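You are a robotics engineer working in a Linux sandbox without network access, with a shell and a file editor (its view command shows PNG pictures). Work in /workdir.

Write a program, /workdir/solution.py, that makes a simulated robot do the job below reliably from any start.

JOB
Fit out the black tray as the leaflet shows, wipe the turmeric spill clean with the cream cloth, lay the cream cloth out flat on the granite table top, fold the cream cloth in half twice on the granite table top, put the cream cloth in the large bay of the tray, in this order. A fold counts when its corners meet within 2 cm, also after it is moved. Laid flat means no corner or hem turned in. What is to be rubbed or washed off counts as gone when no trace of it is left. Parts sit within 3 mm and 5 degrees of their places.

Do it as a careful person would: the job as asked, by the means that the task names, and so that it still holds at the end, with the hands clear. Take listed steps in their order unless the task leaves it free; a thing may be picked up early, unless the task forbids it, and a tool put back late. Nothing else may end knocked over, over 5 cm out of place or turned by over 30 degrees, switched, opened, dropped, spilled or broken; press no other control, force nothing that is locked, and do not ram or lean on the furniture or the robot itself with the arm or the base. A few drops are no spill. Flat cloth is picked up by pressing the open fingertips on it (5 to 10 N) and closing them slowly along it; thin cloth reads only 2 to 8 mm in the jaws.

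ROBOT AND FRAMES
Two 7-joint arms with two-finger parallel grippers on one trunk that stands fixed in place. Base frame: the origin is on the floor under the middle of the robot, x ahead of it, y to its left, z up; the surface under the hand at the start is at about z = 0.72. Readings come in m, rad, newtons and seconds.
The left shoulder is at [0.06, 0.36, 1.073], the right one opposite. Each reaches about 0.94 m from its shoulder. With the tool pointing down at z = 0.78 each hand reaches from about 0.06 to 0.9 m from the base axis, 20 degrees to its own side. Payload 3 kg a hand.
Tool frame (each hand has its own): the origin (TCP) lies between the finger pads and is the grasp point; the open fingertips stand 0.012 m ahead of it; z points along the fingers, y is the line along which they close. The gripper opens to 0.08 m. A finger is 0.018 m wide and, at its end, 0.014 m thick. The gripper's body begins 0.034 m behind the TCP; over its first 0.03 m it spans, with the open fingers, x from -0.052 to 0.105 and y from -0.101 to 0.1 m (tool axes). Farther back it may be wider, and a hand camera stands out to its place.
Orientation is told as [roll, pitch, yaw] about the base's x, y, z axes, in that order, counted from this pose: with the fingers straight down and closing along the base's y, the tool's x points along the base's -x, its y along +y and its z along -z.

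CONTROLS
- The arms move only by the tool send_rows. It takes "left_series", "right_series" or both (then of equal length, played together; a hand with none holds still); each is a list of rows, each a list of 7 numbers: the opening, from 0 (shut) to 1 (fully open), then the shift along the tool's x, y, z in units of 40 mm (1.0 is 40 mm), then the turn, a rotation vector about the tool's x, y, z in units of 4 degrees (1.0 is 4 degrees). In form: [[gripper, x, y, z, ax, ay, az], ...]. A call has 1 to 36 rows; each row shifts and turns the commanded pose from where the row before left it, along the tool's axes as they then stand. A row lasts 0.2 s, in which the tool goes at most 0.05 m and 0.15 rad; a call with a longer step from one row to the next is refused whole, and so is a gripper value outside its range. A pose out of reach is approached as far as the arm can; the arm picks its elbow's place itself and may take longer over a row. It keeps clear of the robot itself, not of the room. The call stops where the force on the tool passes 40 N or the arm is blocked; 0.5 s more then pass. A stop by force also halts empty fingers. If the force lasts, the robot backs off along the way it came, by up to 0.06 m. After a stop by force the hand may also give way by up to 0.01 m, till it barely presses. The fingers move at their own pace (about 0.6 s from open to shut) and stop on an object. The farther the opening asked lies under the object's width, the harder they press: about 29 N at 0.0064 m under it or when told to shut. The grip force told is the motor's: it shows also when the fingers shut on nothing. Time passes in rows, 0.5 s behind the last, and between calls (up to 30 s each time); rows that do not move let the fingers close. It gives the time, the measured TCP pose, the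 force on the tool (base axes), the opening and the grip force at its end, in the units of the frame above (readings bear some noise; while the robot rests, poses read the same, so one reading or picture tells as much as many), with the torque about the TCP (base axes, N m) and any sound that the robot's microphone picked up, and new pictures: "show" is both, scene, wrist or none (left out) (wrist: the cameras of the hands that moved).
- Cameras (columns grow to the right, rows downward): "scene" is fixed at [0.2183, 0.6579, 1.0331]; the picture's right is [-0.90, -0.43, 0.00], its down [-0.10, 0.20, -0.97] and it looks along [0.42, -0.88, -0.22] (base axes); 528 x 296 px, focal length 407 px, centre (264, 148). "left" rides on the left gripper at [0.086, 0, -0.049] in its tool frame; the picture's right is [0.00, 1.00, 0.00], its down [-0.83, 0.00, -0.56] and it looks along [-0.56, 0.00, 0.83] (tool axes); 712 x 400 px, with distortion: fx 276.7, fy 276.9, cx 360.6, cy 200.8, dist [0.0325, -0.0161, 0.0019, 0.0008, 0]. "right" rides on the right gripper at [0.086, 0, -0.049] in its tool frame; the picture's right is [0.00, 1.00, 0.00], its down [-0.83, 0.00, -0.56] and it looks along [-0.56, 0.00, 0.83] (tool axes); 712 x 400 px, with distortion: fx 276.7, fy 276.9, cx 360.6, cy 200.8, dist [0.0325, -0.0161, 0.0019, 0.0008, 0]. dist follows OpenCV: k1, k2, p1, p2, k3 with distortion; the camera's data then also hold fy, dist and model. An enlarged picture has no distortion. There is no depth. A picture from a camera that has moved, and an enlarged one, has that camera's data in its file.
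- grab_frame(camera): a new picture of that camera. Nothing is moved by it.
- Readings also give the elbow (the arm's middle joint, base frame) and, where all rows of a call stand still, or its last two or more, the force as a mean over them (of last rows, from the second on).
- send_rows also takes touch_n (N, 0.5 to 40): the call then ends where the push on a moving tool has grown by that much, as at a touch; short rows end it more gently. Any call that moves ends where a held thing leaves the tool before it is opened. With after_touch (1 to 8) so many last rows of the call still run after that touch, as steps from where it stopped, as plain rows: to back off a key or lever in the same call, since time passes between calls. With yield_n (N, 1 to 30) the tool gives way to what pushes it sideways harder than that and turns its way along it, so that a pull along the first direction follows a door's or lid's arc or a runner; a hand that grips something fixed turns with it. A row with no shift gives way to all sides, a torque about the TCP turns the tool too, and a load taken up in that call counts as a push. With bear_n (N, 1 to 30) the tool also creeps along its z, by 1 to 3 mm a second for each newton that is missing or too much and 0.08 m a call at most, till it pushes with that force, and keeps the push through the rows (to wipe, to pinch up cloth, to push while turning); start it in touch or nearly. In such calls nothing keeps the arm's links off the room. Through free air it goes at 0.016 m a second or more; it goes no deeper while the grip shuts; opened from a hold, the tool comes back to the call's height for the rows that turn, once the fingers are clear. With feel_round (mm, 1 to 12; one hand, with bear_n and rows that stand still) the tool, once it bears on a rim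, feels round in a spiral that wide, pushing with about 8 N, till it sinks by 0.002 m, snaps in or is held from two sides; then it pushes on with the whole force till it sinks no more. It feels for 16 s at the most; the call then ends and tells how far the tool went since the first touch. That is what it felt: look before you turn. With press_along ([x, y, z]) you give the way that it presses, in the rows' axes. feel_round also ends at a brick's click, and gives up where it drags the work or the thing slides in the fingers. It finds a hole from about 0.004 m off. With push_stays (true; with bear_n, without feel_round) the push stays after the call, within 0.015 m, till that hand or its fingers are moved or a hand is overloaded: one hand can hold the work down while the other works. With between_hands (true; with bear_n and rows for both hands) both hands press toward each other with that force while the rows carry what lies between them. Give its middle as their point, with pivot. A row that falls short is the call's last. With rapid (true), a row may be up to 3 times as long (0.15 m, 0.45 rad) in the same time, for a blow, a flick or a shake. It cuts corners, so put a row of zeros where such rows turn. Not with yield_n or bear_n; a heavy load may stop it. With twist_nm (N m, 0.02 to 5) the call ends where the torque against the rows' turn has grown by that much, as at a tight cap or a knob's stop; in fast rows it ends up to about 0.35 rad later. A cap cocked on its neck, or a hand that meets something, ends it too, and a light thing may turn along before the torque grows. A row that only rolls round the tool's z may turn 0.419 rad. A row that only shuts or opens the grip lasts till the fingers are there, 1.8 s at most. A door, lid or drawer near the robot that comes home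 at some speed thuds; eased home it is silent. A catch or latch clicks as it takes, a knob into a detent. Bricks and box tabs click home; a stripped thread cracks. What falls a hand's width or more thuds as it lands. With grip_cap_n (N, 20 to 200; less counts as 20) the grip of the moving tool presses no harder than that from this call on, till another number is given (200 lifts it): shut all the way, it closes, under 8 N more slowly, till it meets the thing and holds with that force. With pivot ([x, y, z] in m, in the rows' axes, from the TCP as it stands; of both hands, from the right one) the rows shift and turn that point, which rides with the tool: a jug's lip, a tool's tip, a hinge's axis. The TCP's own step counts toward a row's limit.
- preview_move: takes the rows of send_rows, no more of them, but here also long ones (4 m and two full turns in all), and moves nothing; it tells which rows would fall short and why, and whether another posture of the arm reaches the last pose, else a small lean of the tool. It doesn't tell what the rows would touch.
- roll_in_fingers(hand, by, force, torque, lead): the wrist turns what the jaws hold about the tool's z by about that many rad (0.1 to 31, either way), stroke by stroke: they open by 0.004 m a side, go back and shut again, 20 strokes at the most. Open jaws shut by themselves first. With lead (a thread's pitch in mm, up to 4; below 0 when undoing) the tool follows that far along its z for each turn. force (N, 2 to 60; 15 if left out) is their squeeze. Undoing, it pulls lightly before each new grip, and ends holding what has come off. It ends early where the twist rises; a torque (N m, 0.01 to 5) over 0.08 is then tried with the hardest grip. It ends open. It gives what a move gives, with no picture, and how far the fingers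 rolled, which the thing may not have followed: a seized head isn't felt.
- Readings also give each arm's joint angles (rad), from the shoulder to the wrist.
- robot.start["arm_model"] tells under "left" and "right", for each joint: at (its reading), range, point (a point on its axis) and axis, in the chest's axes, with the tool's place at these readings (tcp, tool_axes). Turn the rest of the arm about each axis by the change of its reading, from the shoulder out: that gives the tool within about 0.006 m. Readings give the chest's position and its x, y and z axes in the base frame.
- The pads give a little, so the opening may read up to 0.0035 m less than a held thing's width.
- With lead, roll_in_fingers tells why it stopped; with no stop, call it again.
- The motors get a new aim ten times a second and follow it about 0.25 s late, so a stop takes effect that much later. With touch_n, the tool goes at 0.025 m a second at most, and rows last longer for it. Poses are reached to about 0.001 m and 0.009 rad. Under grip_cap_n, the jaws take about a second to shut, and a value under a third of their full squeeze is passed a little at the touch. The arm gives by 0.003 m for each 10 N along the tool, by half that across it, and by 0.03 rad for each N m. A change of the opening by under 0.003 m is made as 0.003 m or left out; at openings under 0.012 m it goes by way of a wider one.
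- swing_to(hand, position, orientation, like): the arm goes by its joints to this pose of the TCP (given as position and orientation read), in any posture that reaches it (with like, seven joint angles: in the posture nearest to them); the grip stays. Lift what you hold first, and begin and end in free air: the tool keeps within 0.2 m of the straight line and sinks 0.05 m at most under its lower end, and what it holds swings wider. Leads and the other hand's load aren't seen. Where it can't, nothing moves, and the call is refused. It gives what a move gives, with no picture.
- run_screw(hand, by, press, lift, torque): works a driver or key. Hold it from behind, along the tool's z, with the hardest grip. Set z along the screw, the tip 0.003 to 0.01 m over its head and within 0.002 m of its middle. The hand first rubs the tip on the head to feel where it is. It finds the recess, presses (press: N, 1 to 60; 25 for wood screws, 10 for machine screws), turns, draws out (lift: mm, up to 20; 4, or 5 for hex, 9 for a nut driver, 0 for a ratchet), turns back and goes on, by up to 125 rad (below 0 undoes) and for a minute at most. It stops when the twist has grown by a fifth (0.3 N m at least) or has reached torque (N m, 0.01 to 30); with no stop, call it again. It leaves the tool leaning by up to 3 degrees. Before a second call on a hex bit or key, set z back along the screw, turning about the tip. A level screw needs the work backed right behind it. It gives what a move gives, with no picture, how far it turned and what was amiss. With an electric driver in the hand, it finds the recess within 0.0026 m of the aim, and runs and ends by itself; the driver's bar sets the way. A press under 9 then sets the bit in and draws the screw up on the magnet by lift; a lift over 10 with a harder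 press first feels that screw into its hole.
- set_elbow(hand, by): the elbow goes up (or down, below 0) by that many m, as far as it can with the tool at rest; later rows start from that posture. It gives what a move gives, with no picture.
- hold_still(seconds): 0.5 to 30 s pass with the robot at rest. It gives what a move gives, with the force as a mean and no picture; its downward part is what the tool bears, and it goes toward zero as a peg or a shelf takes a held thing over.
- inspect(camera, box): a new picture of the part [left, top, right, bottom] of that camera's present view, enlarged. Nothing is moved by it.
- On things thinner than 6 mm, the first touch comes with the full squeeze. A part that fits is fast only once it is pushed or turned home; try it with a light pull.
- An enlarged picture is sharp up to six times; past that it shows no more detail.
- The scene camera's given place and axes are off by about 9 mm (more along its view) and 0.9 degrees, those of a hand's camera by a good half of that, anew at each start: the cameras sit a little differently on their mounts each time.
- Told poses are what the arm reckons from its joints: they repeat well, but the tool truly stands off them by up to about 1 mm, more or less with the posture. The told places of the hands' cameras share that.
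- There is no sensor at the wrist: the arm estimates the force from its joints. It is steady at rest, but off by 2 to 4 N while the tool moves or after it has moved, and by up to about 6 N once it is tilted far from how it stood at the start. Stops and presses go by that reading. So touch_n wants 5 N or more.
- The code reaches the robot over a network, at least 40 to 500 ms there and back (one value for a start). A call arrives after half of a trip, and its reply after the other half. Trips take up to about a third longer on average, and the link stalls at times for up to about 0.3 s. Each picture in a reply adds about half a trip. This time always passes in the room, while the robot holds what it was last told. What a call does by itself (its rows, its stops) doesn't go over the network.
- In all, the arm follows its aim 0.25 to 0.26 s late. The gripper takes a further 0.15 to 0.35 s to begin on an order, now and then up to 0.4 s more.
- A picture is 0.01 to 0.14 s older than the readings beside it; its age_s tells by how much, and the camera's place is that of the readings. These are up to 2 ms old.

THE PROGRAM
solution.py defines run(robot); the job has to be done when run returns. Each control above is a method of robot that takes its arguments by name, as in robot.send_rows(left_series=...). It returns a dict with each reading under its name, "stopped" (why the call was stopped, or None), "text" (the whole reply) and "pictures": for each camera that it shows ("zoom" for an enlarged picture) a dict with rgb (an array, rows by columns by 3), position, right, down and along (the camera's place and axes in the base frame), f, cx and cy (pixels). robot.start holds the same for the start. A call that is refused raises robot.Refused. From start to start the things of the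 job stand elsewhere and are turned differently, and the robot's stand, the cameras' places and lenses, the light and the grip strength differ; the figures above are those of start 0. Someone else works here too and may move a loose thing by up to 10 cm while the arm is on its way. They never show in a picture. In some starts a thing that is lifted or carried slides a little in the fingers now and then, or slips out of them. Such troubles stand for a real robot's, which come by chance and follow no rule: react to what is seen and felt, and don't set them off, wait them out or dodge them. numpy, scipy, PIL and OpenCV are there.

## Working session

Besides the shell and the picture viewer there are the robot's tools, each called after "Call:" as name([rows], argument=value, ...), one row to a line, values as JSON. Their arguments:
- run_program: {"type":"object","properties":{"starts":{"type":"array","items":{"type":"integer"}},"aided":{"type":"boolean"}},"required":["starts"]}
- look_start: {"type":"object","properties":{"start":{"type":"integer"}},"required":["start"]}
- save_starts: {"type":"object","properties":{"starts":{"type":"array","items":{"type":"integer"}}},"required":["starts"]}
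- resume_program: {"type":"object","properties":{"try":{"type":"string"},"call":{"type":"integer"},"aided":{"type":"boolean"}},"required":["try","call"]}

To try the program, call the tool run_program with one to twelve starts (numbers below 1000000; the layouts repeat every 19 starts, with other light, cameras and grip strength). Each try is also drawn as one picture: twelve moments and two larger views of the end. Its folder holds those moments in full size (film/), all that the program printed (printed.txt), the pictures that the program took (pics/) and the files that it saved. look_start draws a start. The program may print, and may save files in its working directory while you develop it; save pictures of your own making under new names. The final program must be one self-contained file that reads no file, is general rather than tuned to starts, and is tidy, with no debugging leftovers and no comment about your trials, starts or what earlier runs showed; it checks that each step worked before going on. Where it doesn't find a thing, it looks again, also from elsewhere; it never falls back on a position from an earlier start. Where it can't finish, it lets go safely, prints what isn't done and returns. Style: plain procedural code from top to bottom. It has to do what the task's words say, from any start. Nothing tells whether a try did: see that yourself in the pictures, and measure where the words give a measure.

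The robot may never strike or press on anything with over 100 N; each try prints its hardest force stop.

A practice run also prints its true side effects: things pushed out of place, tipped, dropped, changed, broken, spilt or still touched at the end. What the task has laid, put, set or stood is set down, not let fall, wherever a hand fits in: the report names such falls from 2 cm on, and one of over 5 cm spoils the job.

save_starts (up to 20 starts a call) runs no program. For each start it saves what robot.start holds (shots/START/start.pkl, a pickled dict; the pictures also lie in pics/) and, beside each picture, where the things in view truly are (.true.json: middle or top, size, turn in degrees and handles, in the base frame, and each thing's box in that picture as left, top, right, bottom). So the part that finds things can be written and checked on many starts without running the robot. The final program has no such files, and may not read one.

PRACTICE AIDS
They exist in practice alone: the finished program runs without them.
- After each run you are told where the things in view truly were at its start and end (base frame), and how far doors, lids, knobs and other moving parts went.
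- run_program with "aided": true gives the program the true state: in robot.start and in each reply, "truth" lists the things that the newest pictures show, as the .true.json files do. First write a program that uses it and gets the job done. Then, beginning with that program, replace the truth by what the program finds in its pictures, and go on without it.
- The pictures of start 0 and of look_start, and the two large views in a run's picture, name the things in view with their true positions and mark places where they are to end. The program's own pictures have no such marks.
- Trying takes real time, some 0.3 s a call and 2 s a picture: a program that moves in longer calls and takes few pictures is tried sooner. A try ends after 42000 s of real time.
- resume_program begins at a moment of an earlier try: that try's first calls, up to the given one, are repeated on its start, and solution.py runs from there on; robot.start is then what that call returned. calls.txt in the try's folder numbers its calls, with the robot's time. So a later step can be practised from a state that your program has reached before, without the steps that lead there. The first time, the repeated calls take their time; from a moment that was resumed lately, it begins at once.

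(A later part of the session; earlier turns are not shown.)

```bash
cd /workdir; cat src/10_base.py src/20_find.py
```

```text
"""Fit out the tray, wipe up the spill, then spread, fold and stow the cloth."""

import itertools
import re

import cv2
import numpy as np
from scipy import ndimage
from scipy.optimize import least_squares
from scipy.spatial.transform import Rotation

HANDS = ("left", "right")
SIDE = {"left": 1.0, "right": -1.0}
OTHER = {"left": "right", "right": "left"}
TABLE = 0.72                # height of the table top
TIP = 0.012                 # fingertips ahead of the TCP
JAW = 0.08                  # full opening
TRAVEL = TABLE + 0.16       # TCP height that clears everything but the leaflet
HOVER = TABLE + 0.075       # TCP height that clears the cloth
UP = np.array([0.0, 0.0, 1.0])

state = {}                  # the robot, its last reading and what has been seen so far


# ---------------------------------------------------------------- geometry

def unit(vector):
    vector = np.asarray(vector, float)
    return vector / max(np.linalg.norm(vector), 1e-9)


def heading(vector):
    return float(np.arctan2(vector[1], vector[0]))


def direction(angle):
    return np.array([np.cos(angle), np.sin(angle)])


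def left_of(vector):
    return np.array([-vector[1], vector[0]])


def wrap(angle, period=2 * np.pi):
    return (angle + period / 2) % period - period / 2


def at(xy, z):
    return np.array([xy[0], xy[1], z], float)


def spin(yaw):
    return Rotation.from_euler("z", yaw).as_matrix()


def tool(yaw=0.0, lean=0.0):
    """Tool axes: fingers down, leant so that the camera rises, then turned by yaw."""
    return spin(yaw) @ Rotation.from_euler("y", lean).as_matrix() @ np.diag([-1.0, 1.0, -1.0])


def tipped(axes, way, angle):
    """Tool axes with the wrist tipped over toward a direction on the table."""
    return Rotation.from_rotvec(angle * at(left_of(way), 0)).as_matrix() @ axes


def tips_at(point, axes):
    """The pose that brings the middle of the fingertips to a point."""
    return point - TIP * axes[:, 2], axes


def tool_yaw(axes):
    return heading(axes[:, 1]) - np.pi / 2


def shoulder(hand):
    return np.array([0.06, 0.36 * SIDE[hand], 1.073])


def wrist_twist(hand, position, yaw):
    """How far the last joint stands from the middle of its range."""
    return wrap(yaw - heading(at(position, 0) - shoulder(hand)) + SIDE[hand] * np.pi / 4)


def reachable(hand, position, axes):
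    to_flange = position - 0.207 * axes[:, 2] - shoulder(hand)
    along = to_flange @ axes[:, 2]
    across = np.linalg.norm(to_flange - along * axes[:, 2])
    stretch = np.hypot(along, across - 0.088)
    return 0.2 < stretch < 0.705 and abs(wrist_twist(hand, position, tool_yaw(axes))) < 2.55


def easy_yaw(hand, position, yaw):
    """Of a yaw and its opposite, the one that is easier on the wrist."""
    return min((yaw, yaw + np.pi), key=lambda y: abs(wrist_twist(hand, position, y)))


# ---------------------------------------------------------------- motion

def pose(hand):
    reading = state["reading"]
    turn = Rotation.from_euler("xyz", reading[hand + "_orientation"]).as_matrix()
    return np.array(reading[hand + "_position"], float), turn @ tool()


def opening(hand):
    return state["reading"][hand + "_grip_width"]


def holds_cloth(hand):
    return 0.001 < opening(hand) < 0.016


def make_rows(hand, track):
    position, axes = pose(hand)
    rows = []
    for point in track:
        if len(point) > 2:
            state["grip"][hand] = point[2]
        shift = axes.T @ (point[0] - position) / 0.04
        turn = np.degrees(Rotation.from_matrix(axes.T @ point[1]).as_rotvec()) / 4
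        grip = float(np.clip(state["grip"][hand] / JAW, 0, 1))
        rows.append([grip] + shift.tolist() + turn.tolist())
        position, axes = point[:2]
    return rows


def play(tracks, **options):
    """Take each hand through its list of (position, axes[, opening]), one pose a row."""
    while all(tracks.values()):
        series = {hand + "_series": make_rows(hand, track[:36]) for hand, track in tracks.items()}
        reading = state["reading"] = state["robot"].send_rows(**series, **options)
        done = 36
        if slip := re.search(r"row (\d+).*held thing left", reading["stopped"] or ""):
            # A pleat that only settles in the jaws stops the call too; then the rest is played.
            state["reading"] = state["robot"].hold_still(seconds=0.5)
            if not all(holds_cloth(hand) for hand in tracks if state["grip"][hand] == 0):
                return False
            done = min(reversed(range(int(slip[1]))), key=lambda row: sum(
                np.linalg.norm(track[row][0] - pose(hand)[0]) for hand, track in tracks.items()))
        elif reading["stopped"] or "out of reach" in reading["text"]:
            return False
        tracks = {hand: track[done:] for hand, track in tracks.items()}
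    return True


def between(hand, start, goal, shares):
    """Poses on the straight way between two poses; the wrist turns within its range."""
    yaws = [tool_yaw(axes) for _, axes in (start, goal)]
    bearings = [heading(position - shoulder(hand)) for position, _ in (start, goal)]
    turn = (wrist_twist(hand, goal[0], yaws[1]) + bearings[1]
            - wrist_twist(hand, start[0], yaws[0]) - bearings[0])
    tilt = Rotation.from_matrix((spin(turn) @ start[1]).T @ goal[1]).as_rotvec()
    poses = [(start[0] + share * (goal[0] - start[0]),
              spin(share * turn) @ start[1] @ Rotation.from_rotvec(share * tilt).as_matrix())
             for share in shares]
    return poses, abs(turn) + np.linalg.norm(tilt)


def follow(paths, speed=0.2, settle=0, **options):
    """Take the hands together through equally many waypoints (position, axes)."""
    tracks = {hand: [pose(hand)] for hand in paths}
    for goals in zip(*paths.values()):
        count = 1
        for hand, goal in zip(paths, goals):
            start = tracks[hand][-1]
            count = max(count, np.linalg.norm(goal[0] - start[0]) / (0.2 * speed),
                        between(hand, start, goal, [])[1] / 0.14)
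        count = int(np.ceil(count))
        for hand, goal in zip(paths, goals):
            shares = np.arange(1, count + 1) / count
            tracks[hand] += between(hand, tracks[hand][-1], goal, shares)[0]
    return play({hand: track[1:] + track[-1:] * settle for hand, track in tracks.items()},
                **options)


def move(hand, position, axes=None, speed=0.2, **options):
    axes = pose(hand)[1] if axes is None else axes
    return follow({hand: [(np.asarray(position, float), axes)]}, speed, **options)


def rise(hand, height, speed=0.2):
    position = pose(hand)[0]
    if position[2] < height - 0.005:
        move(hand, at(position, height), speed=speed)


def set_jaws(hands, width, rows=3, **options):
    """Change the opening evenly over some rows, with the hands at rest."""
    tracks = {}
    for hand in hands:
        widths = np.linspace(opening(hand), width, rows + 1)[1:].tolist() + [width] * 2
        tracks[hand] = [(*pose(hand), w) for w in widths]
    return play(tracks, **options)


# ---------------------------------------------------------------- cameras

def make_view(picture, mount, grey):
    """A picture with its corrected camera; colours are scaled so that the granite reads 1."""
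    axes = np.array([picture["right"], picture["down"], picture["along"]], float).T
    matrix = np.array([[picture["f"], 0, picture["cx"]],
                       [0, picture.get("fy", picture["f"]), picture["cy"]], [0, 0, 1.0]])
    return {"rgb": (picture["rgb"] / grey).astype(np.float32),
            "position": np.array(picture["position"], float) + axes @ mount[:3],
            "axes": axes @ Rotation.from_rotvec(mount[3:6]).as_matrix(),
            "matrix": matrix, "dist": np.array(picture.get("dist", np.zeros(5)), float)}


def hand_view(hand, picture):
    view = make_view(picture, state["mount"][hand], state["grey"][hand])
    position, axes = pose(OTHER[hand])
    body = position + box_corners((-0.055, -0.105, -0.2), (0.11, 0.105, -0.03)) @ axes.T
    view["clear"] = ~(finger_shade(view, "left") | finger_shade(view, "right")
                      | silhouette(view, body))
    return view


def look(hand):
    return hand_view(hand, state["robot"].grab_frame(camera=hand)["pictures"][hand])


def project(view, points):
    local = (np.asarray(points) - view["position"]) @ view["axes"]
    depth = np.maximum(local[..., 2], 1e-3)
    x, y = local[..., 0] / depth, local[..., 1] / depth
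    square = np.minimum(x * x + y * y, 3.0)
    k1, k2, p1, p2 = view["dist"][:4]
    radial = 1 + k1 * square + k2 * square ** 2
    u, v = np.clip(x, -2, 2), np.clip(y, -2, 2)
    x = x * radial + 2 * p1 * u * v + p2 * (square + 2 * u * u)
    y = y * radial + p1 * (square + 2 * v * v) + 2 * p2 * u * v
    matrix = view["matrix"]
    return np.stack([x * matrix[0, 0] + matrix[0, 2], y * matrix[1, 1] + matrix[1, 2]], -1)


def cast(view, pixels, z):
    """Where the rays through some pixels meet the level z."""
    pixels = np.asarray(pixels, float).reshape(-1, 1, 2)
    flat = cv2.undistortPoints(pixels, view["matrix"], view["dist"]).reshape(-1, 2)
    rays = np.c_[flat, np.ones(len(flat))] @ view["axes"].T
    reach = (z - view["position"][2]) / np.minimum(rays[:, 2], -1e-3)
    return view["position"] + rays * reach[:, None]


def make_grid(centre, half, step):
    """A map of part of the table: rows run along x, columns along y."""
    half = np.ones(2) * half
    return {"origin": np.asarray(centre[:2], float) - half, "step": step,
            "shape": tuple(np.round(2 * half / step).astype(int) + 1)}


def to_world(grid, cells):
    return grid["origin"] + np.asarray(cells, float) * grid["step"]


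def to_cells(grid, points):
    return (np.asarray(points, float)[..., :2] - grid["origin"]) / grid["step"]


def grid_points(grid):
    return to_world(grid, np.moveaxis(np.indices(grid["shape"]), 0, -1))


def sample(view, points):
    """The colours at an array of world points, and which of these points are in sight."""
    pixels = project(view, points).astype(np.float32)
    clear = view.get("clear", np.ones(view["rgb"].shape[:2], bool)).astype(np.float32)
    seen = cv2.remap(clear, pixels, None, cv2.INTER_LINEAR) > 0.99
    return cv2.remap(view["rgb"], pixels, None, cv2.INTER_LINEAR), seen


def top_view(view, grid, z=TABLE):
    return sample(view, np.dstack([grid_points(grid), np.full(grid["shape"], z)]))


def box_corners(low, high):
    return np.array([[x, y, z] for x in (low[0], high[0]) for y in (low[1], high[1])
                     for z in (low[2], high[2])])


def silhouette(view, corners):
    """The pixels covered by the convex body with these corners."""
    mask = np.zeros(view["rgb"].shape[:2], np.uint8)
    edges = np.linspace(corners[:, None], corners[None], 12).reshape(-1, 3)
    ahead = edges[(edges - view["position"]) @ view["axes"][:, 2] > 0.02]
    if len(ahead):
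        pixels = np.clip(project(view, ahead), -20000, 20000).astype(np.int32)
        cv2.fillConvexPoly(mask, cv2.convexHull(pixels), 1)
    return mask > 0


def finger_shade(view, hand):
    """The pixels that a hand's own fingers cover."""
    position, axes = pose(hand)
    inner = opening(hand) / 2
    finger = np.vstack([box_corners((-0.011, inner - 0.001, -0.012), (0.011, inner + 0.017, 0.013)),
                        box_corners((-0.012, inner, -0.032), (0.012, inner + 0.028, -0.022))])
    return np.logical_or(*[silhouette(view, position + (finger * [1, side, 1]) @ axes.T)
                           for side in (1, -1)])


def blobs(mask, least=1):
    """The connected patches of a mask with at least so many pixels, largest first."""
    labels, _ = ndimage.label(mask, np.ones((3, 3)))
    sizes = np.bincount(labels.ravel())[1:]
    return [labels == i + 1 for i in np.argsort(-sizes)[:12] if sizes[i] >= least]


def morph(mask, operation, radius):
    disc = cv2.getStructuringElement(cv2.MORPH_ELLIPSE, (2 * radius + 1, 2 * radius + 1))
    return cv2.morphologyEx(mask.astype(np.uint8), operation, disc) > 0


def blur(image, sigma):
    return cv2.GaussianBlur(image.astype(np.float32), (0, 0), sigma)


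def match_speckle(views, grid):
    """Pixel pairs that show the same speck of granite in two views."""
    maps = []
    for view in views:
        rgb, seen = top_view(view, grid)
        grey = rgb.mean(2) / np.median(rgb[seen])
        maps.append((blur(grey, 1) - blur(grey, 5), seen))
    half, slack = 18, 24
    reach = half + slack
    pairs = []
    for row in range(reach, grid["shape"][0] - reach, 24):
        for column in range(reach, grid["shape"][1] - reach, 24):
            patch = np.s_[row - half:row + half + 1, column - half:column + half + 1]
            around = np.s_[row - reach:row + reach + 1, column - reach:column + reach + 1]
            if not all(seen[patch].all() for _, seen in maps) or maps[0][0][patch].std() > 0.09:
                continue
            score = cv2.matchTemplate(maps[1][0][around], maps[0][0][patch], cv2.TM_CCOEFF_NORMED)
            i, j = np.unravel_index(score.argmax(), score.shape)
            if score[i, j] < 0.5 or min(i, j) == 0 or max(i, j) == 2 * slack:
                continue
            fine = [0.5 * (a - c) / (a - 2 * b + c - 1e-9)
                    for a, b, c in (score[i - 1:i + 2, j], score[i, j - 1:j + 2])]
            cells = [(row, column), (row + i - slack + fine[0], column + j - slack + fine[1])]
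            pairs.append([project(view, at(to_world(grid, cell), TABLE))
                          for view, cell in zip(views, cells)])
    return np.array(pairs).reshape(-1, 2, 2)


def fit_mount(pictures, centre):
    """The shift and turn of a camera on its mount, and the granite's colour in it."""
    grid = make_grid(centre, 0.3, 0.001)
    views = [make_view(picture, np.zeros(6), 1.0) for picture in pictures]
    matches = {(a, b): match_speckle((views[a], views[b]), grid)
               for b in range(len(views)) for a in range(b)}
    matches = {key: pairs for key, pairs in matches.items() if len(pairs)}
    if sum(len(pairs) for pairs in matches.values()) < 40:
        raise RuntimeError("the hand cameras show too little of the table to be calibrated")
    # Unknown are the mount, the table's height and the arm's own small error in each view.
    spread = np.array([0.005] * 3 + [0.007] * 3 + [0.001]
                      + ([0.0005] * 3 + [0.0015] * 3) * len(pictures))

    def misfit(guess):
        trial = [make_view({**picture, "rgb": np.zeros(3)}, guess[:6] + error, 1.0)
                 for picture, error in zip(pictures, guess[7:].reshape(-1, 6))]
        z = TABLE + guess[6]
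        gaps = [(cast(trial[a], pairs[:, 0], z) - cast(trial[b], pairs[:, 1], z))[:, :2].ravel()
                for (a, b), pairs in matches.items()]
        return np.r_[weights * np.concatenate(gaps) / 0.0007, guess / spread], np.concatenate(gaps)

    guess, weights = np.zeros(len(spread)), 0.05
    for tolerance in (0.004, 0.002, 0.001, 0.0005, 0.0005):
        guess = least_squares(lambda g: misfit(g)[0], guess, x_scale=spread, max_nfev=4).x
< truncated lines 370-415 >
... spin(yaw)


def placed(frame, points):
    return frame[0] + np.asarray(points) @ frame[1].T


def within(frame, points):
    return (np.asarray(points) - frame[0]) @ frame[1]


def circle(radius, z=0.0, count=48):
    angles = np.arange(count) * 2 * np.pi / count
    return np.c_[radius * np.cos(angles), radius * np.sin(angles), np.full(count, z)]


def standing_box(size, margin=0.0):
    half = np.array(size[:2]) / 2 + margin
    return box_corners((-half[0], -half[1], 0), (half[0], half[1], size[2] + margin))


def find_leaflet(views):
    """The frame at the middle of the leaflet's front edge, with x pointing into it."""
    grid = make_grid((0.87, 0.0), (0.15, 0.6), 0.002)
    edge = np.zeros(grid["shape"], bool)
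    for view in views:
        rgb, seen = top_view(view, grid)
        _, saturation, value = hsv_of(rgb)
        white = morph(seen & (value > 1.4) & (saturation < 0.125), cv2.MORPH_CLOSE, 1)
        for patch in blobs(white, 600):
            edge |= patch & (np.cumsum(patch, 0) == 1) & np.roll(seen, 2, 0)
    edge = to_world(grid, np.argwhere(edge.T)[:, ::-1])
    lines = [np.polyfit((a[1], b[1]), (a[0], b[0]), 1)
             for a in edge[::10] for b in edge[::10] if b[1] - a[1] > 0.1]
    edge = max((edge[abs(np.polyval(line, edge[:, 1]) - edge[:, 0]) < 0.004] for line in lines),
               key=len, default=edge[:0])
    edge = max((edge[abs(edge[:, 1] - y) < LEAFLET_HALF + 0.01] for y in edge[:, 1]),
               key=len, default=edge)
    if len(edge) < 100 or np.ptp(edge[:, 1]) < 1.7 * LEAFLET_HALF:
        return None
    slope, offset = np.polyfit(edge[:, 1], edge[:, 0], 1)
    middle = (edge[0, 1] + edge[-1, 1]) / 2
    return frame_on_table((slope * middle + offset - 0.003, middle), -np.arctan(slope))


def leaflet_shade(view, margin=0.0):
    corners = [(x, side * (LEAFLET_HALF + margin), z) for side in (1, -1) for x, z in
               ((-margin, 0), (LEAFLET_DEPTH + margin, 0),
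                (LEAFLET_SLOPE * LEAFLET_HEIGHT - margin, LEAFLET_HEIGHT + margin))]
    return silhouette(view, placed(state["leaflet"], corners))


def leaflet_gap(points):
    """How far each point lies outside the leaflet and its stand."""
    x, y, z = np.moveaxis(within(state["leaflet"], points), -1, 0)
    front = (LEAFLET_SLOPE * z - x) / np.hypot(1, LEAFLET_SLOPE)
    return np.max([front, abs(y) - LEAFLET_HALF - 0.005, z - LEAFLET_HEIGHT], axis=0)


def box_gap(frame, size, points):
    """How far each point lies outside a box that stands on a frame."""
    half = np.array(size) / 2
    return (abs(within(frame, points) - half * UP) - half).max(-1)


def wall_gap(points):
    """How far each point lies from the table top and from the tray's rim and partition."""
    x, y, z = within(state["tray"], points).T
    outside = np.maximum(abs(x) - TRAY_RIM[0], abs(y) - TRAY_RIM[1])
    sideways = np.minimum(abs(outside), np.maximum(abs(x - PARTITION), outside)) - 0.004
    return np.minimum(np.maximum(sideways, z - 0.0215), z)


def brightness(view, points):
    rgb, seen = sample(view, np.asarray(points)[None])
    return np.where(seen[0], rgb[0].mean(1), np.nan)


def find_tray(view):
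    """The tray's frame, roughly, from its dark outline and the ring or rack in its small bay."""
    grid = make_grid((0.62, -0.15), (0.38, 0.65), 0.002)
    rgb, seen = top_view(view, grid, TABLE + 0.018)
    _, saturation, value = hsv_of(rgb)
    dark = (value < 0.62) & (saturation < 0.3)
    mask = dark | (saturation > 0.3) if state["seated"] else dark
    mask = ndimage.binary_fill_holes(morph(mask & seen, cv2.MORPH_CLOSE, 2))
    for patch in blobs(morph(mask, cv2.MORPH_OPEN, 12), 10000):
        centre, sides, angle = cv2.minAreaRect(np.argwhere(patch).astype(np.float32))
        misfit = np.abs(np.sort(sides)[::-1] * grid["step"] - TRAY_SIZE[:2]).max()
        if misfit > 0.045 or dark[patch & ~morph(patch, cv2.MORPH_ERODE, 3)].mean() < 0.55:
            continue
        yaw = np.radians(angle + (90 if sides[0] < sides[1] else 0))
        frames = [frame_on_table(to_world(grid, centre), yaw + turn) for turn in (0, np.pi)]
        if state["seated"]:
            to_rack = (np.argwhere(coloured(rgb, "rack") & patch) - centre).sum(0)
            return max(frames, key=lambda frame: frame[1][:2, 0] @ to_rack)
        disc = RING + np.vstack([circle(radius) for radius in np.arange(0.01, 0.034, 0.002)])
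        ridges = {**view, "rgb": cv2.morphologyEx(view["rgb"], cv2.MORPH_TOPHAT, np.ones((7, 7)))}
        return max(frames, key=lambda frame: np.nansum(brightness(ridges, placed(frame, disc)) ** 2))
    return None


def refine_tray(view, tray):
    """The tray's frame from a close view of its pins and ring."""
    grid = make_grid(placed(tray, PINS[1]), 0.15, 0.0005)
    rgb, seen = top_view(view, grid, TABLE + PINS[0, 2])
    grey = np.log(np.clip(rgb.mean(2), 0.25, 1.0))
    radii = np.hypot(*(np.indices((151, 151)) - 75)) * grid["step"]

    def contrast(light, dark):
        kernel = light / light.sum() - dark / dark.sum()
        return np.where(seen, cv2.filter2D(grey, -1, kernel.astype(np.float32)), -1)

    def peak(score, near, radius):
        close = np.linalg.norm(grid_points(grid) - near[:2], axis=2) < radius
        best = score[close].max()
        top = blobs(close & (score > 0.9 * best)) if best > 0.15 else []
        return to_world(grid, np.argwhere(top[0]).mean(0)) if top else None

    ring_score = contrast(abs(radii - RING_RADIUS + 0.001) < 0.001,
                          abs(radii - RING_RADIUS - 0.001) < 0.001)
    pin_score = contrast(radii < 0.0035, abs(radii - 0.0055) < 0.0015)
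    ring = peak(ring_score, placed(tray, RING), 0.025)
    if ring is None:
        return None
    shift = at(ring - placed(tray, RING)[:2], 0)
    pins = [peak(pin_score, placed(tray, pin) + shift, 0.012) for pin in PINS]
    if any(pin is None for pin in pins):
        return None
    found = np.array(pins + [cast(view, project(view, at(ring, TABLE + PINS[0, 2])),
                                  TABLE + RING[2])[0, :2]])
    model = np.vstack([PINS, RING])
    yaw = heading(found[0] - found[2]) - np.pi / 2
    origins = found - (model @ spin(yaw).T)[:, :2]
    log("tray", origins, np.degrees(yaw))
    if np.abs(origins - origins.mean(0)).max() > 0.002:
        return None
    return frame_on_table(origins.mean(0), yaw)


def tray_by_rack(view, tray):
    """The tray's frame from the rack, once that hides the pins."""
    seat = placed(tray, PARTS["rack"]["seat"])
    rack = find_part(view, "rack", seat[2])
    return rack and (at(tray[0] + 0.7 * (rack[0] - seat), TABLE), tray[1])


def rim_gaps(view, tray, slack):
    """How far the dark edge lies outside the tray's rim at points round it, and how each
    of these gaps changes as the tray is shifted and turned."""
    offsets = np.arange(-slack, slack, 0.0004)
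    rates, gaps = [], []
    for along, out, side in ((0, 1, 1), (0, 1, -1), (1, 0, 1), (1, 0, -1)):
        normal = side * np.eye(3)[out]
        if within(tray, view["position"]) @ normal > TRAY_RIM[out]:
            continue
        rim = np.tile((normal + UP) * TRAY_RIM, (60, 1))
        rim[:, along] = np.linspace(-1, 1, 60) * (TRAY_RIM[along] - 0.025)
        rgb, seen = sample(view, placed(tray, rim[:, None] + offsets[:, None] * normal))
        grey = np.log(np.clip(ndimage.gaussian_filter(rgb.max(2), (0.8, 1.5)), 0.25, 0.9))
        rising = np.gradient(grey, axis=1)
        edges = ((rising == ndimage.maximum_filter1d(rising, 13)) & (rising > 0.04)
                 & (ndimage.minimum_filter1d(grey, 17) < np.log(0.42))
                 & ndimage.minimum_filter1d(seen, 9, mode="constant"))
        for point, edge in zip(rim, edges):
            if edge.any():
                rates.append([normal[0], normal[1], left_of(point) @ normal[:2]])
                gaps.append(offsets[edge][-1])
    return np.reshape(rates, (-1, 3)), np.array(gaps)


def fit_rim(view, tray):
    """The tray's frame from a view above it; None if its rim is not near the given frame."""
    for slack in (0.022, 0.007):
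        rates, gaps = rim_gaps(view, tray, slack)
        if len(gaps) < 20:
            return None
        change = np.zeros(3)
        for scale in (0.005, 0.002, 0.0007):
            change = least_squares(lambda c: rates @ c - gaps, change, loss="cauchy", f_scale=scale).x
        tray = placed(tray, at(change, 0)), tray[1] @ spin(change[2])
    agree = abs(rates @ change - gaps) < 0.0015
    log("rim", tray[0], round(np.degrees(heading(tray[1][:, 0])), 2), abs(rates[agree, :2]).sum(0), len(gaps))
    return tray if agree.mean() > 0.6 and abs(rates[agree, :2]).sum(0).min() >= 8 else None


def tray_in_place(view):
    """Whether a view from above the tray shows its rim about where it was."""
    rates, gaps = rim_gaps(view, state["tray"], 0.008)
    log("in place", abs(rates[:, :2]).sum(0))
    return abs(rates[:, :2]).sum(0).min() >= 6


def part_model(name, view, frame):
    """Points whose outline is that of the part's coloured patch."""
    if name == "rack":
        return standing_box(PARTS[name]["size"])
    if name == "scourer":
        round_off = 0.004
        core = standing_box(np.array(PARTS[name]["size"]) - 2 * round_off) + round_off * UP
        ball = [unit(step - 1) for step in np.indices((3, 3, 3)).reshape(3, -1).T]
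        return (core[:, None] + round_off * np.array(ball)).reshape(-1, 3)
    # The soap lies a little under the tub's rim, which hides its near side.
    radius, rim, soap = 0.023, PARTS[name]["size"][2], 0.040
    eye = within(frame, view["position"])
    visible = [rim * UP]
    for level, other in ((rim, soap), (soap, rim)):
        points = circle(radius, level, 72)
        crossing = eye + (points - eye) * (other - eye[2]) / (level - eye[2])
        visible.append(points[np.linalg.norm(crossing[:, :2], axis=1) <= radius])
    return np.vstack(visible)


def fit_outline(view, patch, model, frame, freedom):
    """Shift and turn a frame, by about `freedom` at most, till its model covers the patch."""
    ways = circle(1.0, count=72)[:, :2]
    pixels = np.argwhere(patch & ~morph(patch, cv2.MORPH_ERODE, 1) | patch & border(patch))[:, ::-1]
    spans = pixels @ ways.T
    outermost = pixels[spans.argmax(0)]
    hidden = morph(~view["clear"] | border(patch), cv2.MORPH_DILATE, 3)
    cut = hidden[outermost[:, 1], outermost[:, 0]]
    top = model[:, 2].max() * UP
    spread = np.r_[freedom, 0.5]

    def moved(change):
        axes = frame[1] @ Rotation.from_rotvec(change[3:6]).as_matrix()
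        return placed(frame, top + change[:3]) - axes @ top, axes

    def misfit(change):
        gap = (project(view, placed(moved(change), model)) @ ways.T).max(0) + change[6] - spans.max(0)
        return np.r_[np.where(cut, np.minimum(gap, 0), gap), change / spread]

    fit = least_squares(misfit, np.zeros(7), x_scale=spread, loss="soft_l1",
                        bounds=(-4 * spread, 4 * spread))
    result = moved(fit.x)
    metres_per_pixel = np.linalg.norm(result[0] - view["position"]) / view["matrix"][0, 0]
    return result, float(np.sqrt(np.mean(fit.fun[:72] ** 2)) * metres_per_pixel), cut.mean()


def border(image):
    return np.pad(np.zeros(np.array(image.shape[:2]) - 2, bool), 1, constant_values=True)


def patches_of(view, mask):
    mask = morph(mask & view["clear"], cv2.MORPH_CLOSE, 2)
    return blobs(morph(mask, cv2.MORPH_OPEN, 1), 120)


def part_guesses(view, mask, name, level):
    """The patches of a mask that are not on the leaflet, each with a rough frame for the part."""
    for patch in patches_of(view, mask):
        points = cast(view, np.argwhere(patch)[:, ::-1], level + PARTS[name]["size"][2])[:, :2]
        centre, sides, angle = cv2.minAreaRect(points.astype(np.float32))
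        if leaflet_shade(view)[patch].all() and within(state["leaflet"], at(centre, 0))[0] > -0.02:
            continue
        yaw = 0 if name == "tub" else np.radians(angle + (90 if sides[0] < sides[1] else 0))
        if 0.5 < max(sides) / PARTS[name]["size"][0] < 2.3:
            yield patch, (at(centre, level), spin(yaw))


def find_part(view, name, level=TABLE, least=0.004):
    """The frame under a part that stands upright on about the given level."""
    best, freedom = None, (0.03, 0.03, 1e-5, 1e-4, 1e-4, 1e-4 if name == "tub" else 0.3)
    for patch, frame in part_guesses(view, coloured(view["rgb"], name), name, level):
        frame, error, cut = fit_outline(view, patch, part_model(name, view, frame), frame, freedom)
        log("  part", name, frame[0], round(np.degrees(heading(frame[1][:, 0])), 1), round(error * 1000, 2), round(cut, 2))
        if error < least and cut < 0.35:
            best, least = frame, error
    return best


def soap_misfit(view, patch, frame):
    """The share of the tub's patch where soap shows but should not, or the other way round."""
    mouth = placed(frame, circle(0.023, PARTS["tub"]["size"][2], 12))
    facing = (view["position"] - mouth[0]) @ frame[1][:, 2] > 0
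    return np.mean((coloured(view["rgb"], "tub") != (silhouette(view, mouth) & facing))[patch])


def white_guesses(view):
    """Like part_guesses, for the tub's whole body; unlike glare, it has a sharp outline."""
    _, saturation, value = hsv_of(view["rgb"])
    for level in (0.85, 1.2, 1.7):
        mask = coloured(view["rgb"], "tub") | (value > level) & (saturation < 0.4)
        mask = morph(morph(mask, cv2.MORPH_CLOSE, 2), cv2.MORPH_OPEN, 3)
        for patch, guess in part_guesses(view, mask, "tub", TABLE + 0.01):
            inner, outer = (patch ^ morph(patch, way, 4) for way in (cv2.MORPH_ERODE, cv2.MORPH_DILATE))
            if value[inner].mean() > 1.4 * value[outer].mean():
                yield patch, guess


def find_fallen(view, name):
    """The frame of a part that has fallen, and may lie on something, at a slant or tipped over."""
    if name == "tub":
        guesses, slants = white_guesses(view), (0.5, 1.5)
        model = np.vstack([circle(0.0225), circle(0.026, PARTS[name]["size"][2])])
    else:
        guesses, slants = part_guesses(view, coloured(view["rgb"], name), name, TABLE + 0.01), (0.4,)
        model = part_model(name, view, None)
    best, least, middle = None, 0.002, model.mean(0)
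    for patch, guess in guesses:
        for slant, way in itertools.product(slants, circle(1.0, count=4) @ guess[1].T):
            axes = tipped(guess[1], way, slant)
            frame = placed(guess, middle) - axes @ middle, axes
            for _ in range(2):
                frame, error, cut = fit_outline(view, patch, model, frame, [0.02] * 3 + [0.25] * 3)
            error += 0.006 * soap_misfit(view, patch, frame) if name == "tub" else 0
            if error < least and cut < 0.35 and -0.02 < placed(frame, model)[:, 2].min() - TABLE < 0.05:
                best, least = frame, error
    log("  fallen", name, best and (placed(best, middle), best[1][:, 2]), round(least * 1000, 2))
    return best
```

```bash
cd /workdir; cat src/30_parts.py
```

```text
# ---------------------------------------------------------------- looking round

def rest_pose(hand):
    return np.array([0.38, 0.44 * SIDE[hand], TABLE + 0.27]), tool()


def park(*hands):
    away = [hand for hand in hands if np.linalg.norm(pose(hand)[0] - rest_pose(hand)[0]) > 0.02]
    for hand in away:
        rise(hand, TRAVEL)
    if away:
        follow({hand: [rest_pose(hand)] for hand in away})


def travel(goals):
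    """Lift the hands off the cloth, take some of them to new poses and park the other."""
    low = {hand: [(at(pose(hand)[0], HOVER), pose(hand)[1])]
           for hand in HANDS if pose(hand)[0][2] < HOVER - 0.01}
    if low:
        follow(low, speed=0.12)
    goals = {hand: goals.get(hand, rest_pose(hand)) for hand in HANDS}
    return follow({hand: [goal] for hand, goal in goals.items()}, speed=0.24, settle=1)


def look_from(hand, position, axes):
    """Bring a hand's camera somewhere, keeping high on the way, and take a picture."""
    rise(hand, min(position[2], TRAVEL))
    move(hand, position, axes, settle=1)
    return look(hand)


def survey(spot=None):
    """Views of a spot and then of the whole table, taken for as long as more are asked for."""
    stations = [("right", 0.46, -0.2, 0.32, 0, -0.15), ("left", 0.46, 0.2, 0.32, 0, -0.15),
                ("right", 0.5, -0.05, 0.32, 0, 0.4), ("right", 0.6, -0.35, 0.32, 0, 0.2),
                ("left", 0.55, 0.3, 0.32, 0, 0.4)]
    if spot is not None:
        hand, x = "left" if spot[1] > 0 else "right", min(spot[0], state["leaflet"][0][0] - 0.06)
        stations[:0] = [(hand, x, spot[1], 0.13, -SIDE[hand] * yaw, 0.2) for yaw in (1.6, 0, 2.8)]
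    for hand, x, y, height, yaw, lean in stations:
        park(OTHER[hand])
        yield look_from(hand, (x, y, TABLE + height), tool(yaw, lean))


def calibrate():
    """Learn how each hand camera sits from views of the granite, and find the leaflet."""
    stations = (((0.60, 0.20, 0.28), 0.0, 0.45), ((0.58, 0.36, 0.18), 1.5, 0.0),
                ((0.42, 0.19, 0.18), 2.7, 0.0), ((0.36, 0.36, 0.18), 0.5, 0.0),
                ((0.46, 0.20, 0.32), 0.0, -0.15))
    pictures = {hand: [] for hand in HANDS}
    for (x, y, height), inward, lean in stations:
        follow({hand: [(np.array([x, y * SIDE[hand], TABLE + height]),
                        tool(-inward * SIDE[hand], lean))] for hand in HANDS},
               settle=2, show="wrist")
        for hand in HANDS:
            pictures[hand].insert(0, state["reading"]["pictures"][hand])
    views = []
    for hand in HANDS:
        state["mount"][hand], state["grey"][hand] = fit_mount(pictures[hand], (0.5, 0.22 * SIDE[hand]))
        log("mount", state["mount"][hand], state["grey"][hand])
        views.append(hand_view(hand, pictures[hand][0]))
    more = survey()
    while (leaflet := find_leaflet(views)) is None:
        views.append(next(more, None))
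        if views[-1] is None:
            raise RuntimeError("the leaflet was not found")
    state["leaflet"] = leaflet
    log("leaflet", leaflet[0])
    for view in views:
        note_things(view)
    note_cloth(views)


def level_under(position):
    """The height of what a part would stand on at some place: the rack, the tray or the table."""
    point = at(position, TABLE + 0.01)
    if state["tray"] is None or box_gap(state["tray"], TRAY_SIZE, point) > 0:
        return TABLE
    on_rack = "rack" in state["seated"] and box_gap(seat_of("rack"), PARTS["rack"]["size"], point) < 0
    return seat_of("scourer" if on_rack else "rack")[0][2]


def spot_part(view, name):
    """The frame of a loose part, on whatever it stands."""
    fallen = name in state["fallen"]
    for level in TABLE + np.array([PARTS["scourer"]["seat"][2], LARGE_BAY[2], 0]):
        frame = find_part(view, name, level, 0.0011 if fallen else 0.004)
        if frame and level_under(frame[0]) > level - 0.001:
            return frame
    return find_fallen(view, name) if fallen else None


def note_things(view):
    """Remember where a view shows the parts that are still loose, and an unknown tray."""
    state["tray"] = state["tray"] or find_tray(view)
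    for name in set(PARTS) - state["seated"]:
        state["parts"][name] = spot_part(view, name) or state["parts"].get(name)


def locate_tray(close=True):
    """Measure the tray, from close above its small bay or from high above all of it, after a
    search if it is not there. What was known is kept if it agrees. Gives the view."""
    lookout, lean, play = ((0.135, 0.005, 0.12), 0.0, 0.002) if close else ((0, 0, 0.24), 0.3, 0.005)
    views = survey()
    park("left")
    while True:
        tray = state["tray"]
        if tray is not None:
            over = placed(tray, lookout)
            yaw = easy_yaw("right", over, heading(tray[1][:, 0]))
            view = look_from("right", over, tool(yaw, lean))
            rim = fit_rim(view, tray)
            if rim is not None:
                finer = (refine_tray(view, rim), tray_by_rack(view, rim)) if close else ()
                state["tray"] = next(frame for frame in (*finer, tray, rim) if frame and
                                     abs(placed(frame, PINS) - placed(rim, PINS)).max() < play)
                return view
            state["tray"] = None
        view = next(views, None)
        if view is None:
            raise RuntimeError("the tray was not found")
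        note_things(view)


def locate_part(name):
    """Where a part was last seen; it is searched for if that is not known."""
    views = survey(state["fallen"].get(name))
    while state["parts"].get(name) is None:
        view = next(views, None)
        if view is None:
            raise RuntimeError(f"the {name} was not found")
        note_things(view)
    return state["parts"][name]


# ---------------------------------------------------------------- fitting out the tray

RELAY_AREA = make_grid((0.5, 0.0), (0.22, 0.25), 0.004)


def hand_outline(width):
    """Points on the outside of a hand with its jaws so far apart, in tool axes."""
    fingers = [(x, side * (width / 2 + y), z) for x in (-0.009, 0, 0.009) for side in (1, -1)
               for y, z in ((0, TIP), (0.014, TIP), (0.016, -0.01), (0.027, -0.028))]
    body = [(x, y, -0.035) for x in (-0.03, 0.03) for y in np.linspace(-0.101, 0.101, 9)]
    camera = [(0.105, y, -0.035) for y in (-0.025, 0.025)]
    return np.array(fingers + body + camera)


def like_turns(name, frame):
    """The axes of a frame, turned in all ways that leave the part looking the same."""
    step = np.pi / 12 if name == "tub" else np.pi
    return [frame[1] @ spin(turn) for turn in np.arange(0, 2 * np.pi, step)]


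def plan_grasp(name, frame):
    """The plainest grasp that is in reach and clear of the part's neighbours, if there is one."""
    size, depth = PARTS[name]["size"], PARTS[name]["depth"]
    slants = np.array([(0.25, 0), (0.5, 0), (0, 0.15), (0, 0.3)]
                      + ([(0.95, 0), (1.2, 0)] if frame[1][2, 2] < 0.5 else []))
    options = []
    for (lean, roll), hand, turned in itertools.product([(0, 0), *slants, *-slants], HANDS,
                                                        like_turns(name, frame)):
        axes = turned @ tool(0, lean) @ Rotation.from_euler("x", roll).as_matrix()
        direct = hand == "right" and lean == roll == 0
        sunk = depth if direct else min(0.014 + 0.02 * abs(roll), size[2] - 0.045 * abs(roll))
        position = placed(frame, (size[2] + TIP - sunk - 0.014 * (abs(lean) > 0.5)) * UP)
        way_up = unit(UP - turned[2, 1] * turned[:, 1])
        if axes[2, 2] > -0.75 or not all(reachable(hand, position + lift * way_up, axes)
                                         for lift in (0, 0.07)):
            continue
        for width in (size[1] + 0.018, size[1] + 0.008):
            points = placed((position, axes), hand_outline(width))
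            gap = min([leaflet_gap(points).min(), wall_gap(points).min()]
                      + [box_gap(other, PARTS[n]["size"], points).min()
                         for n, other in state["parts"].items() if n != name and other])
            cost = (2 * (not direct) + 2 * abs(lean) + 8 * abs(roll) - 10 * width - 5 * way_up[2]
                    + 0.2 * abs(wrist_twist(hand, position, tool_yaw(axes)))
                    + 2000 * max(0, 0.004 - gap))
            if gap > 0.0015:
                options.append({"cost": cost, "hand": hand, "position": position, "axes": axes, "gap": gap,
                                "way_up": way_up, "width": width, "direct": direct, "lean": lean})
    return min(options, key=lambda option: option["cost"], default=None)


def draw_clear(name, frame):
    """Press the fingertips on a part that is hemmed in, and draw it a little toward the open."""
    top = placed(frame, PARTS[name]["size"][2] / 2 * UP) + (PARTS[name]["size"][2] / 2 + TIP) * UP
    goal = placed(state["tray"], LARGE_BAY if level_under(top) > TABLE else (-0.1, 0.33, 0))
    hand = "right" if reachable("right", top, tool()) else "left"
    log("draw clear", name, top, goal)
    park(OTHER[hand])
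    state["grip"][hand] = 0.0
    rise(hand, TRAVEL)
    follow({hand: [(at(top, TRAVEL), tool()), (top + 0.025 * UP, tool())]}, settle=1)
    move(hand, top + 0.002 * UP, speed=0.025, touch_n=6)
    play({hand: [pose(hand)] * 6}, bear_n=5)
    move(hand, pose(hand)[0] + 0.04 * unit(at(goal - top, 0)), speed=0.04, bear_n=5)
    move(hand, pose(hand)[0] + 0.03 * UP, speed=0.06)
    state["grip"][hand], state["parts"][name] = JAW, None


def pick_part(name):
    """Take hold of a part. Gives the grasp, or None where the part was not as expected."""
    frame, bare = locate_part(name), None
    for _ in range(4):
        grasp = plan_grasp(name, frame)
        if grasp is None:
            draw_clear(name, frame)
            return None
        hand = grasp["hand"]
        if bare is None and not grasp["direct"]:
            bare = map_bare_granite()
        log("grasp", name, hand, grasp["direct"], grasp["position"], np.array([grasp[k] for k in ("width", "lean", "gap")]), grasp["axes"][:, 2], round(tool_yaw(grasp["axes"]), 2))
        park(OTHER[hand])
        state["grip"][hand] = JAW
        over = grasp["position"] + 0.06 * grasp["way_up"]
        if np.linalg.norm(pose(hand)[0] - over) > 0.05:
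            rise(hand, TRAVEL)
            move(hand, at(over, TRAVEL), grasp["axes"])
        view = look_from(hand, over, grasp["axes"])
        state["parts"][name] = None
        note_things(view)
        before, frame = frame, state["parts"][name]
        if frame is None:
            return None
        turn = max((turned @ before[1].T for turned in like_turns(name, frame)), key=np.trace)
        if np.linalg.norm(frame[0] - before[0]) < 0.012 and Rotation.from_matrix(turn).magnitude() < 0.15:
            break
    else:
        return None
    position, axes = frame[0] + turn @ (grasp["position"] - before[0]), turn @ grasp["axes"]
    state["grip"][hand] = grasp["width"]
    move(hand, position + 0.028 * turn @ grasp["way_up"], axes, settle=1)
    move(hand, position, axes, speed=0.03, touch_n=10)
    landed = pose(hand)[0][2] < position[2] + 0.004
    if landed:
        set_jaws([hand], 0.0, rows=1, grip_cap_n=25)
        state["reading"] = state["robot"].hold_still(seconds=0.5)
    state["parts"][name] = None
    if not (landed and holds_part(hand, name)):
        let_go(hand, grasp["width"])
        state["grip"][hand] = JAW
        return None
    state["fallen"].pop(name, None)
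    # A tub that lay on its side is turned up only so far that it drops onto its base when let go.
    (position, axes), lean = pose(hand), np.clip(grasp["lean"], -0.5, 0.6)
    foot = tool(0, grasp["lean"]) @ (within((position, axes), frame[0]) * [1, 0, 1])
    if frame[1][2, 2] < 0.999:
        follow({hand: [(position + 0.015 * grasp["way_up"], axes),
                       (position + 0.035 * UP, tool(tool_yaw(axes), lean))]}, speed=0.06)
    return {**grasp, "bare": bare, "held": (foot @ tool(0, lean), tool(0, lean).T)}


def holds_part(hand, name):
    return -0.014 < opening(hand) - PARTS[name]["size"][1] < 0.005


def let_go(hand, width=JAW):
    set_jaws([hand], width, rows=1)
    move(hand, pose(hand)[0] + 0.03 * UP, speed=0.06)


def measure_hold(hand, name, held, view):
    """How a part sits in the fingers now, as a frame in tool axes; None if it is not there."""
    hand_frame = pose(hand)
    frame = placed(hand_frame, held[0]), hand_frame[1] @ held[1]
    near = silhouette(view, placed(frame, standing_box(PARTS[name]["size"])))
    patches = [patch for patch in patches_of(view, coloured(view["rgb"], name)) if near[patch].mean() > 0.5]
    if not patches or not holds_part(hand, name):
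        return None
    # Of the tub only the soap shows, which tells its depth in the fingers and little else.
    freedom = ((2e-4, 2e-4, 0.004, 1e-3, 1e-3, 1e-4) if name == "tub"
               else (0.006, 0.0005, 0.004, 0.005, 0.08, 0.01))
    for _ in range(2):
        frame, error, cut = fit_outline(view, np.any(patches, axis=0), part_model(name, view, frame),
                                        frame, freedom)
    now = within(hand_frame, frame[0]), hand_frame[1].T @ frame[1]
    log("hold", name, held[0], now[0], Rotation.from_matrix(held[1].T @ now[1]).as_rotvec(), error, cut)
    return now if error < 0.0015 else held


def hand_pose_for(frame, held):
    """The pose of the hand that brings a held part to a frame."""
    axes = frame[1] @ held[1].T
    return frame[0] - axes @ held[0], axes


def carry(hand, name, held, goal):
    """Carry a part low over the table and round the leaflet, to just above a frame."""
    position, axes = pose(hand)
    start = placed((position, axes), held[0])
    lane = min(start[0], goal[0][0], state["leaflet"][0][0] - 0.11, state["tray"][0][0] + 0.01)
    route = np.array([start, (lane, start[1], 0), (lane, goal[0][1], 0), goal[0]])
    height = TABLE + 0.044
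    tub = state["parts"].get("tub")
    if name != "tub":
        way = np.concatenate([np.linspace(a, b, 20) for a, b in zip(route, route[1:])])
        if tub is None or np.linalg.norm((way - tub[0])[:, :2], axis=1).min() < 0.095:
            height = TABLE + 0.06
    turns = [axes @ held[1]] * 2 + [goal[1]] * 2
    poses = [hand_pose_for((at(point, height), turn), held) for point, turn in zip(route, turns)]
    move(hand, *poses[0], speed=0.08)
    return holds_part(hand, name) and follow({hand: poses[1:]}, speed=0.15, settle=1)


def lower_part(hand, held, goal, clearance):
    """Lower a held part onto a frame till it touches; gives the height at which it stands."""
    position, axes = hand_pose_for(goal, held)
    for _ in range(2):
        move(hand, position + clearance * UP, axes, speed=0.08, settle=2)
    move(hand, position - 0.002 * UP, axes, speed=0.01, touch_n=7)
    return pose(hand)[0][2] - position[2]


def free_spot(bare):
    """A frame on bare granite where both hands reach well."""
    points = np.dstack([grid_points(RELAY_AREA), np.full(RELAY_AREA["shape"], TABLE)])
    for name, frame in state["parts"].items():
        if frame is not None:
            bare = bare & (box_gap(frame, PARTS[name]["size"], points) > 0.005)
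    space = ndimage.distance_transform_edt(np.pad(bare, 1))[1:-1, 1:-1] * RELAY_AREA["step"]
    cost = np.linalg.norm(points[..., :2] - (0.55, 0.0), axis=2) + 10 * np.maximum(0, 0.085 - space)
    return frame_on_table(points.reshape(-1, 3)[cost.argmin()], 0.0)


def map_bare_granite():
    park("left")
    rgb, seen = top_view(look_from("right", (0.36, 0.0, TABLE + 0.32), tool(0, 0.1)), RELAY_AREA)
    _, saturation, value = hsv_of(rgb)
    return seen & ~morph((saturation > 0.1) | (value < 0.6), cv2.MORPH_OPEN, 1)


def seat_of(name):
    return placed(state["tray"], PARTS[name]["seat"]), state["tray"][1] @ spin(np.pi / 2)


def part_is_seated(name, view, slack=0.0):
    seat = seat_of(name)
    frame = find_part(view, name, seat[0][2])
    if frame is None:
        return False
    turn = 0 if name == "tub" else wrap(heading(frame[1][:, 0]) - heading(seat[1][:, 0]), np.pi)
    log("seated", name, frame[0] - seat[0], np.degrees(turn))
    return (np.linalg.norm(frame[0] - seat[0]) < PARTS[name]["play"] + slack
            and abs(turn) < np.radians(3.5) + 10 * slack)


def seat_part(name, held):
    """Bring the part in the right hand to its seat and let go of it there."""
    for last in (False, True):
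        seat = seat_of(name)
        if abs(wrist_twist("right", seat[0], heading(seat[1][:, 0]))) > np.pi / 2:
            seat = seat[0], seat[1] @ spin(np.pi)
        carry("right", name, held, seat)
        view = look("right")
        held = measure_hold("right", name, held, view)
        if held is None:
            let_go("right")
            return False
        if last or tray_in_place(view):
            break
        locate_tray()
    standing = lower_part("right", held, seat, 0.006 if name == "scourer" else 0.016)
    log("standing", standing)
    if standing > 0.004 and name != "scourer":
        standing -= pose("right")[0][2]
        play({"right": [pose("right")] * 4}, bear_n=15, feel_round=4)
        standing += pose("right")[0][2]
    # The fingers have no room to open between the walls of the small bay.
    move("right", np.maximum(pose("right")[0], (-1, -1, TABLE + 0.025 + TIP)), speed=0.02)
    let_go("right", PARTS[name]["size"][1] + (0.003 if name == "rack" else 0.008))
    state["grip"]["right"] = JAW
    view = look_from("right", placed(seat, (PARTS[name]["size"][2] + 0.07) * UP),
                     tool(tool_yaw(pose("right")[1])))
    locate_tray(close=name != "scourer")    # from close by, the scourer hides the rim
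    return standing < 0.005 and part_is_seated(name, view)


def relay_part(name, grasp):
    """Set a part down where the right hand can take it squarely."""
    hand, spot = grasp["hand"], free_spot(grasp["bare"])
    arrived = carry(hand, name, grasp["held"], spot)
    if arrived:
        lower_part(hand, grasp["held"], spot, 0.012)
        state["parts"][name] = spot
    let_go(hand)
    return arrived


def fit_part(name):
    for _ in range(8):
        grasp = pick_part(name)
        if grasp and grasp["direct"] and seat_part(name, grasp["held"]):
            state["seated"].add(name)
            state["parts"][name] = seat_of(name)
            return
        if grasp is None or grasp["direct"] or not relay_part(name, grasp):
            state["fallen"][name] = min((pose(hand)[0] for hand in HANDS), key=lambda point: point[2])
    raise RuntimeError(f"the {name} would not sit in its place")


def fit_out_tray():
    locate_tray()
    for name in PARTS:
        fit_part(name)
```

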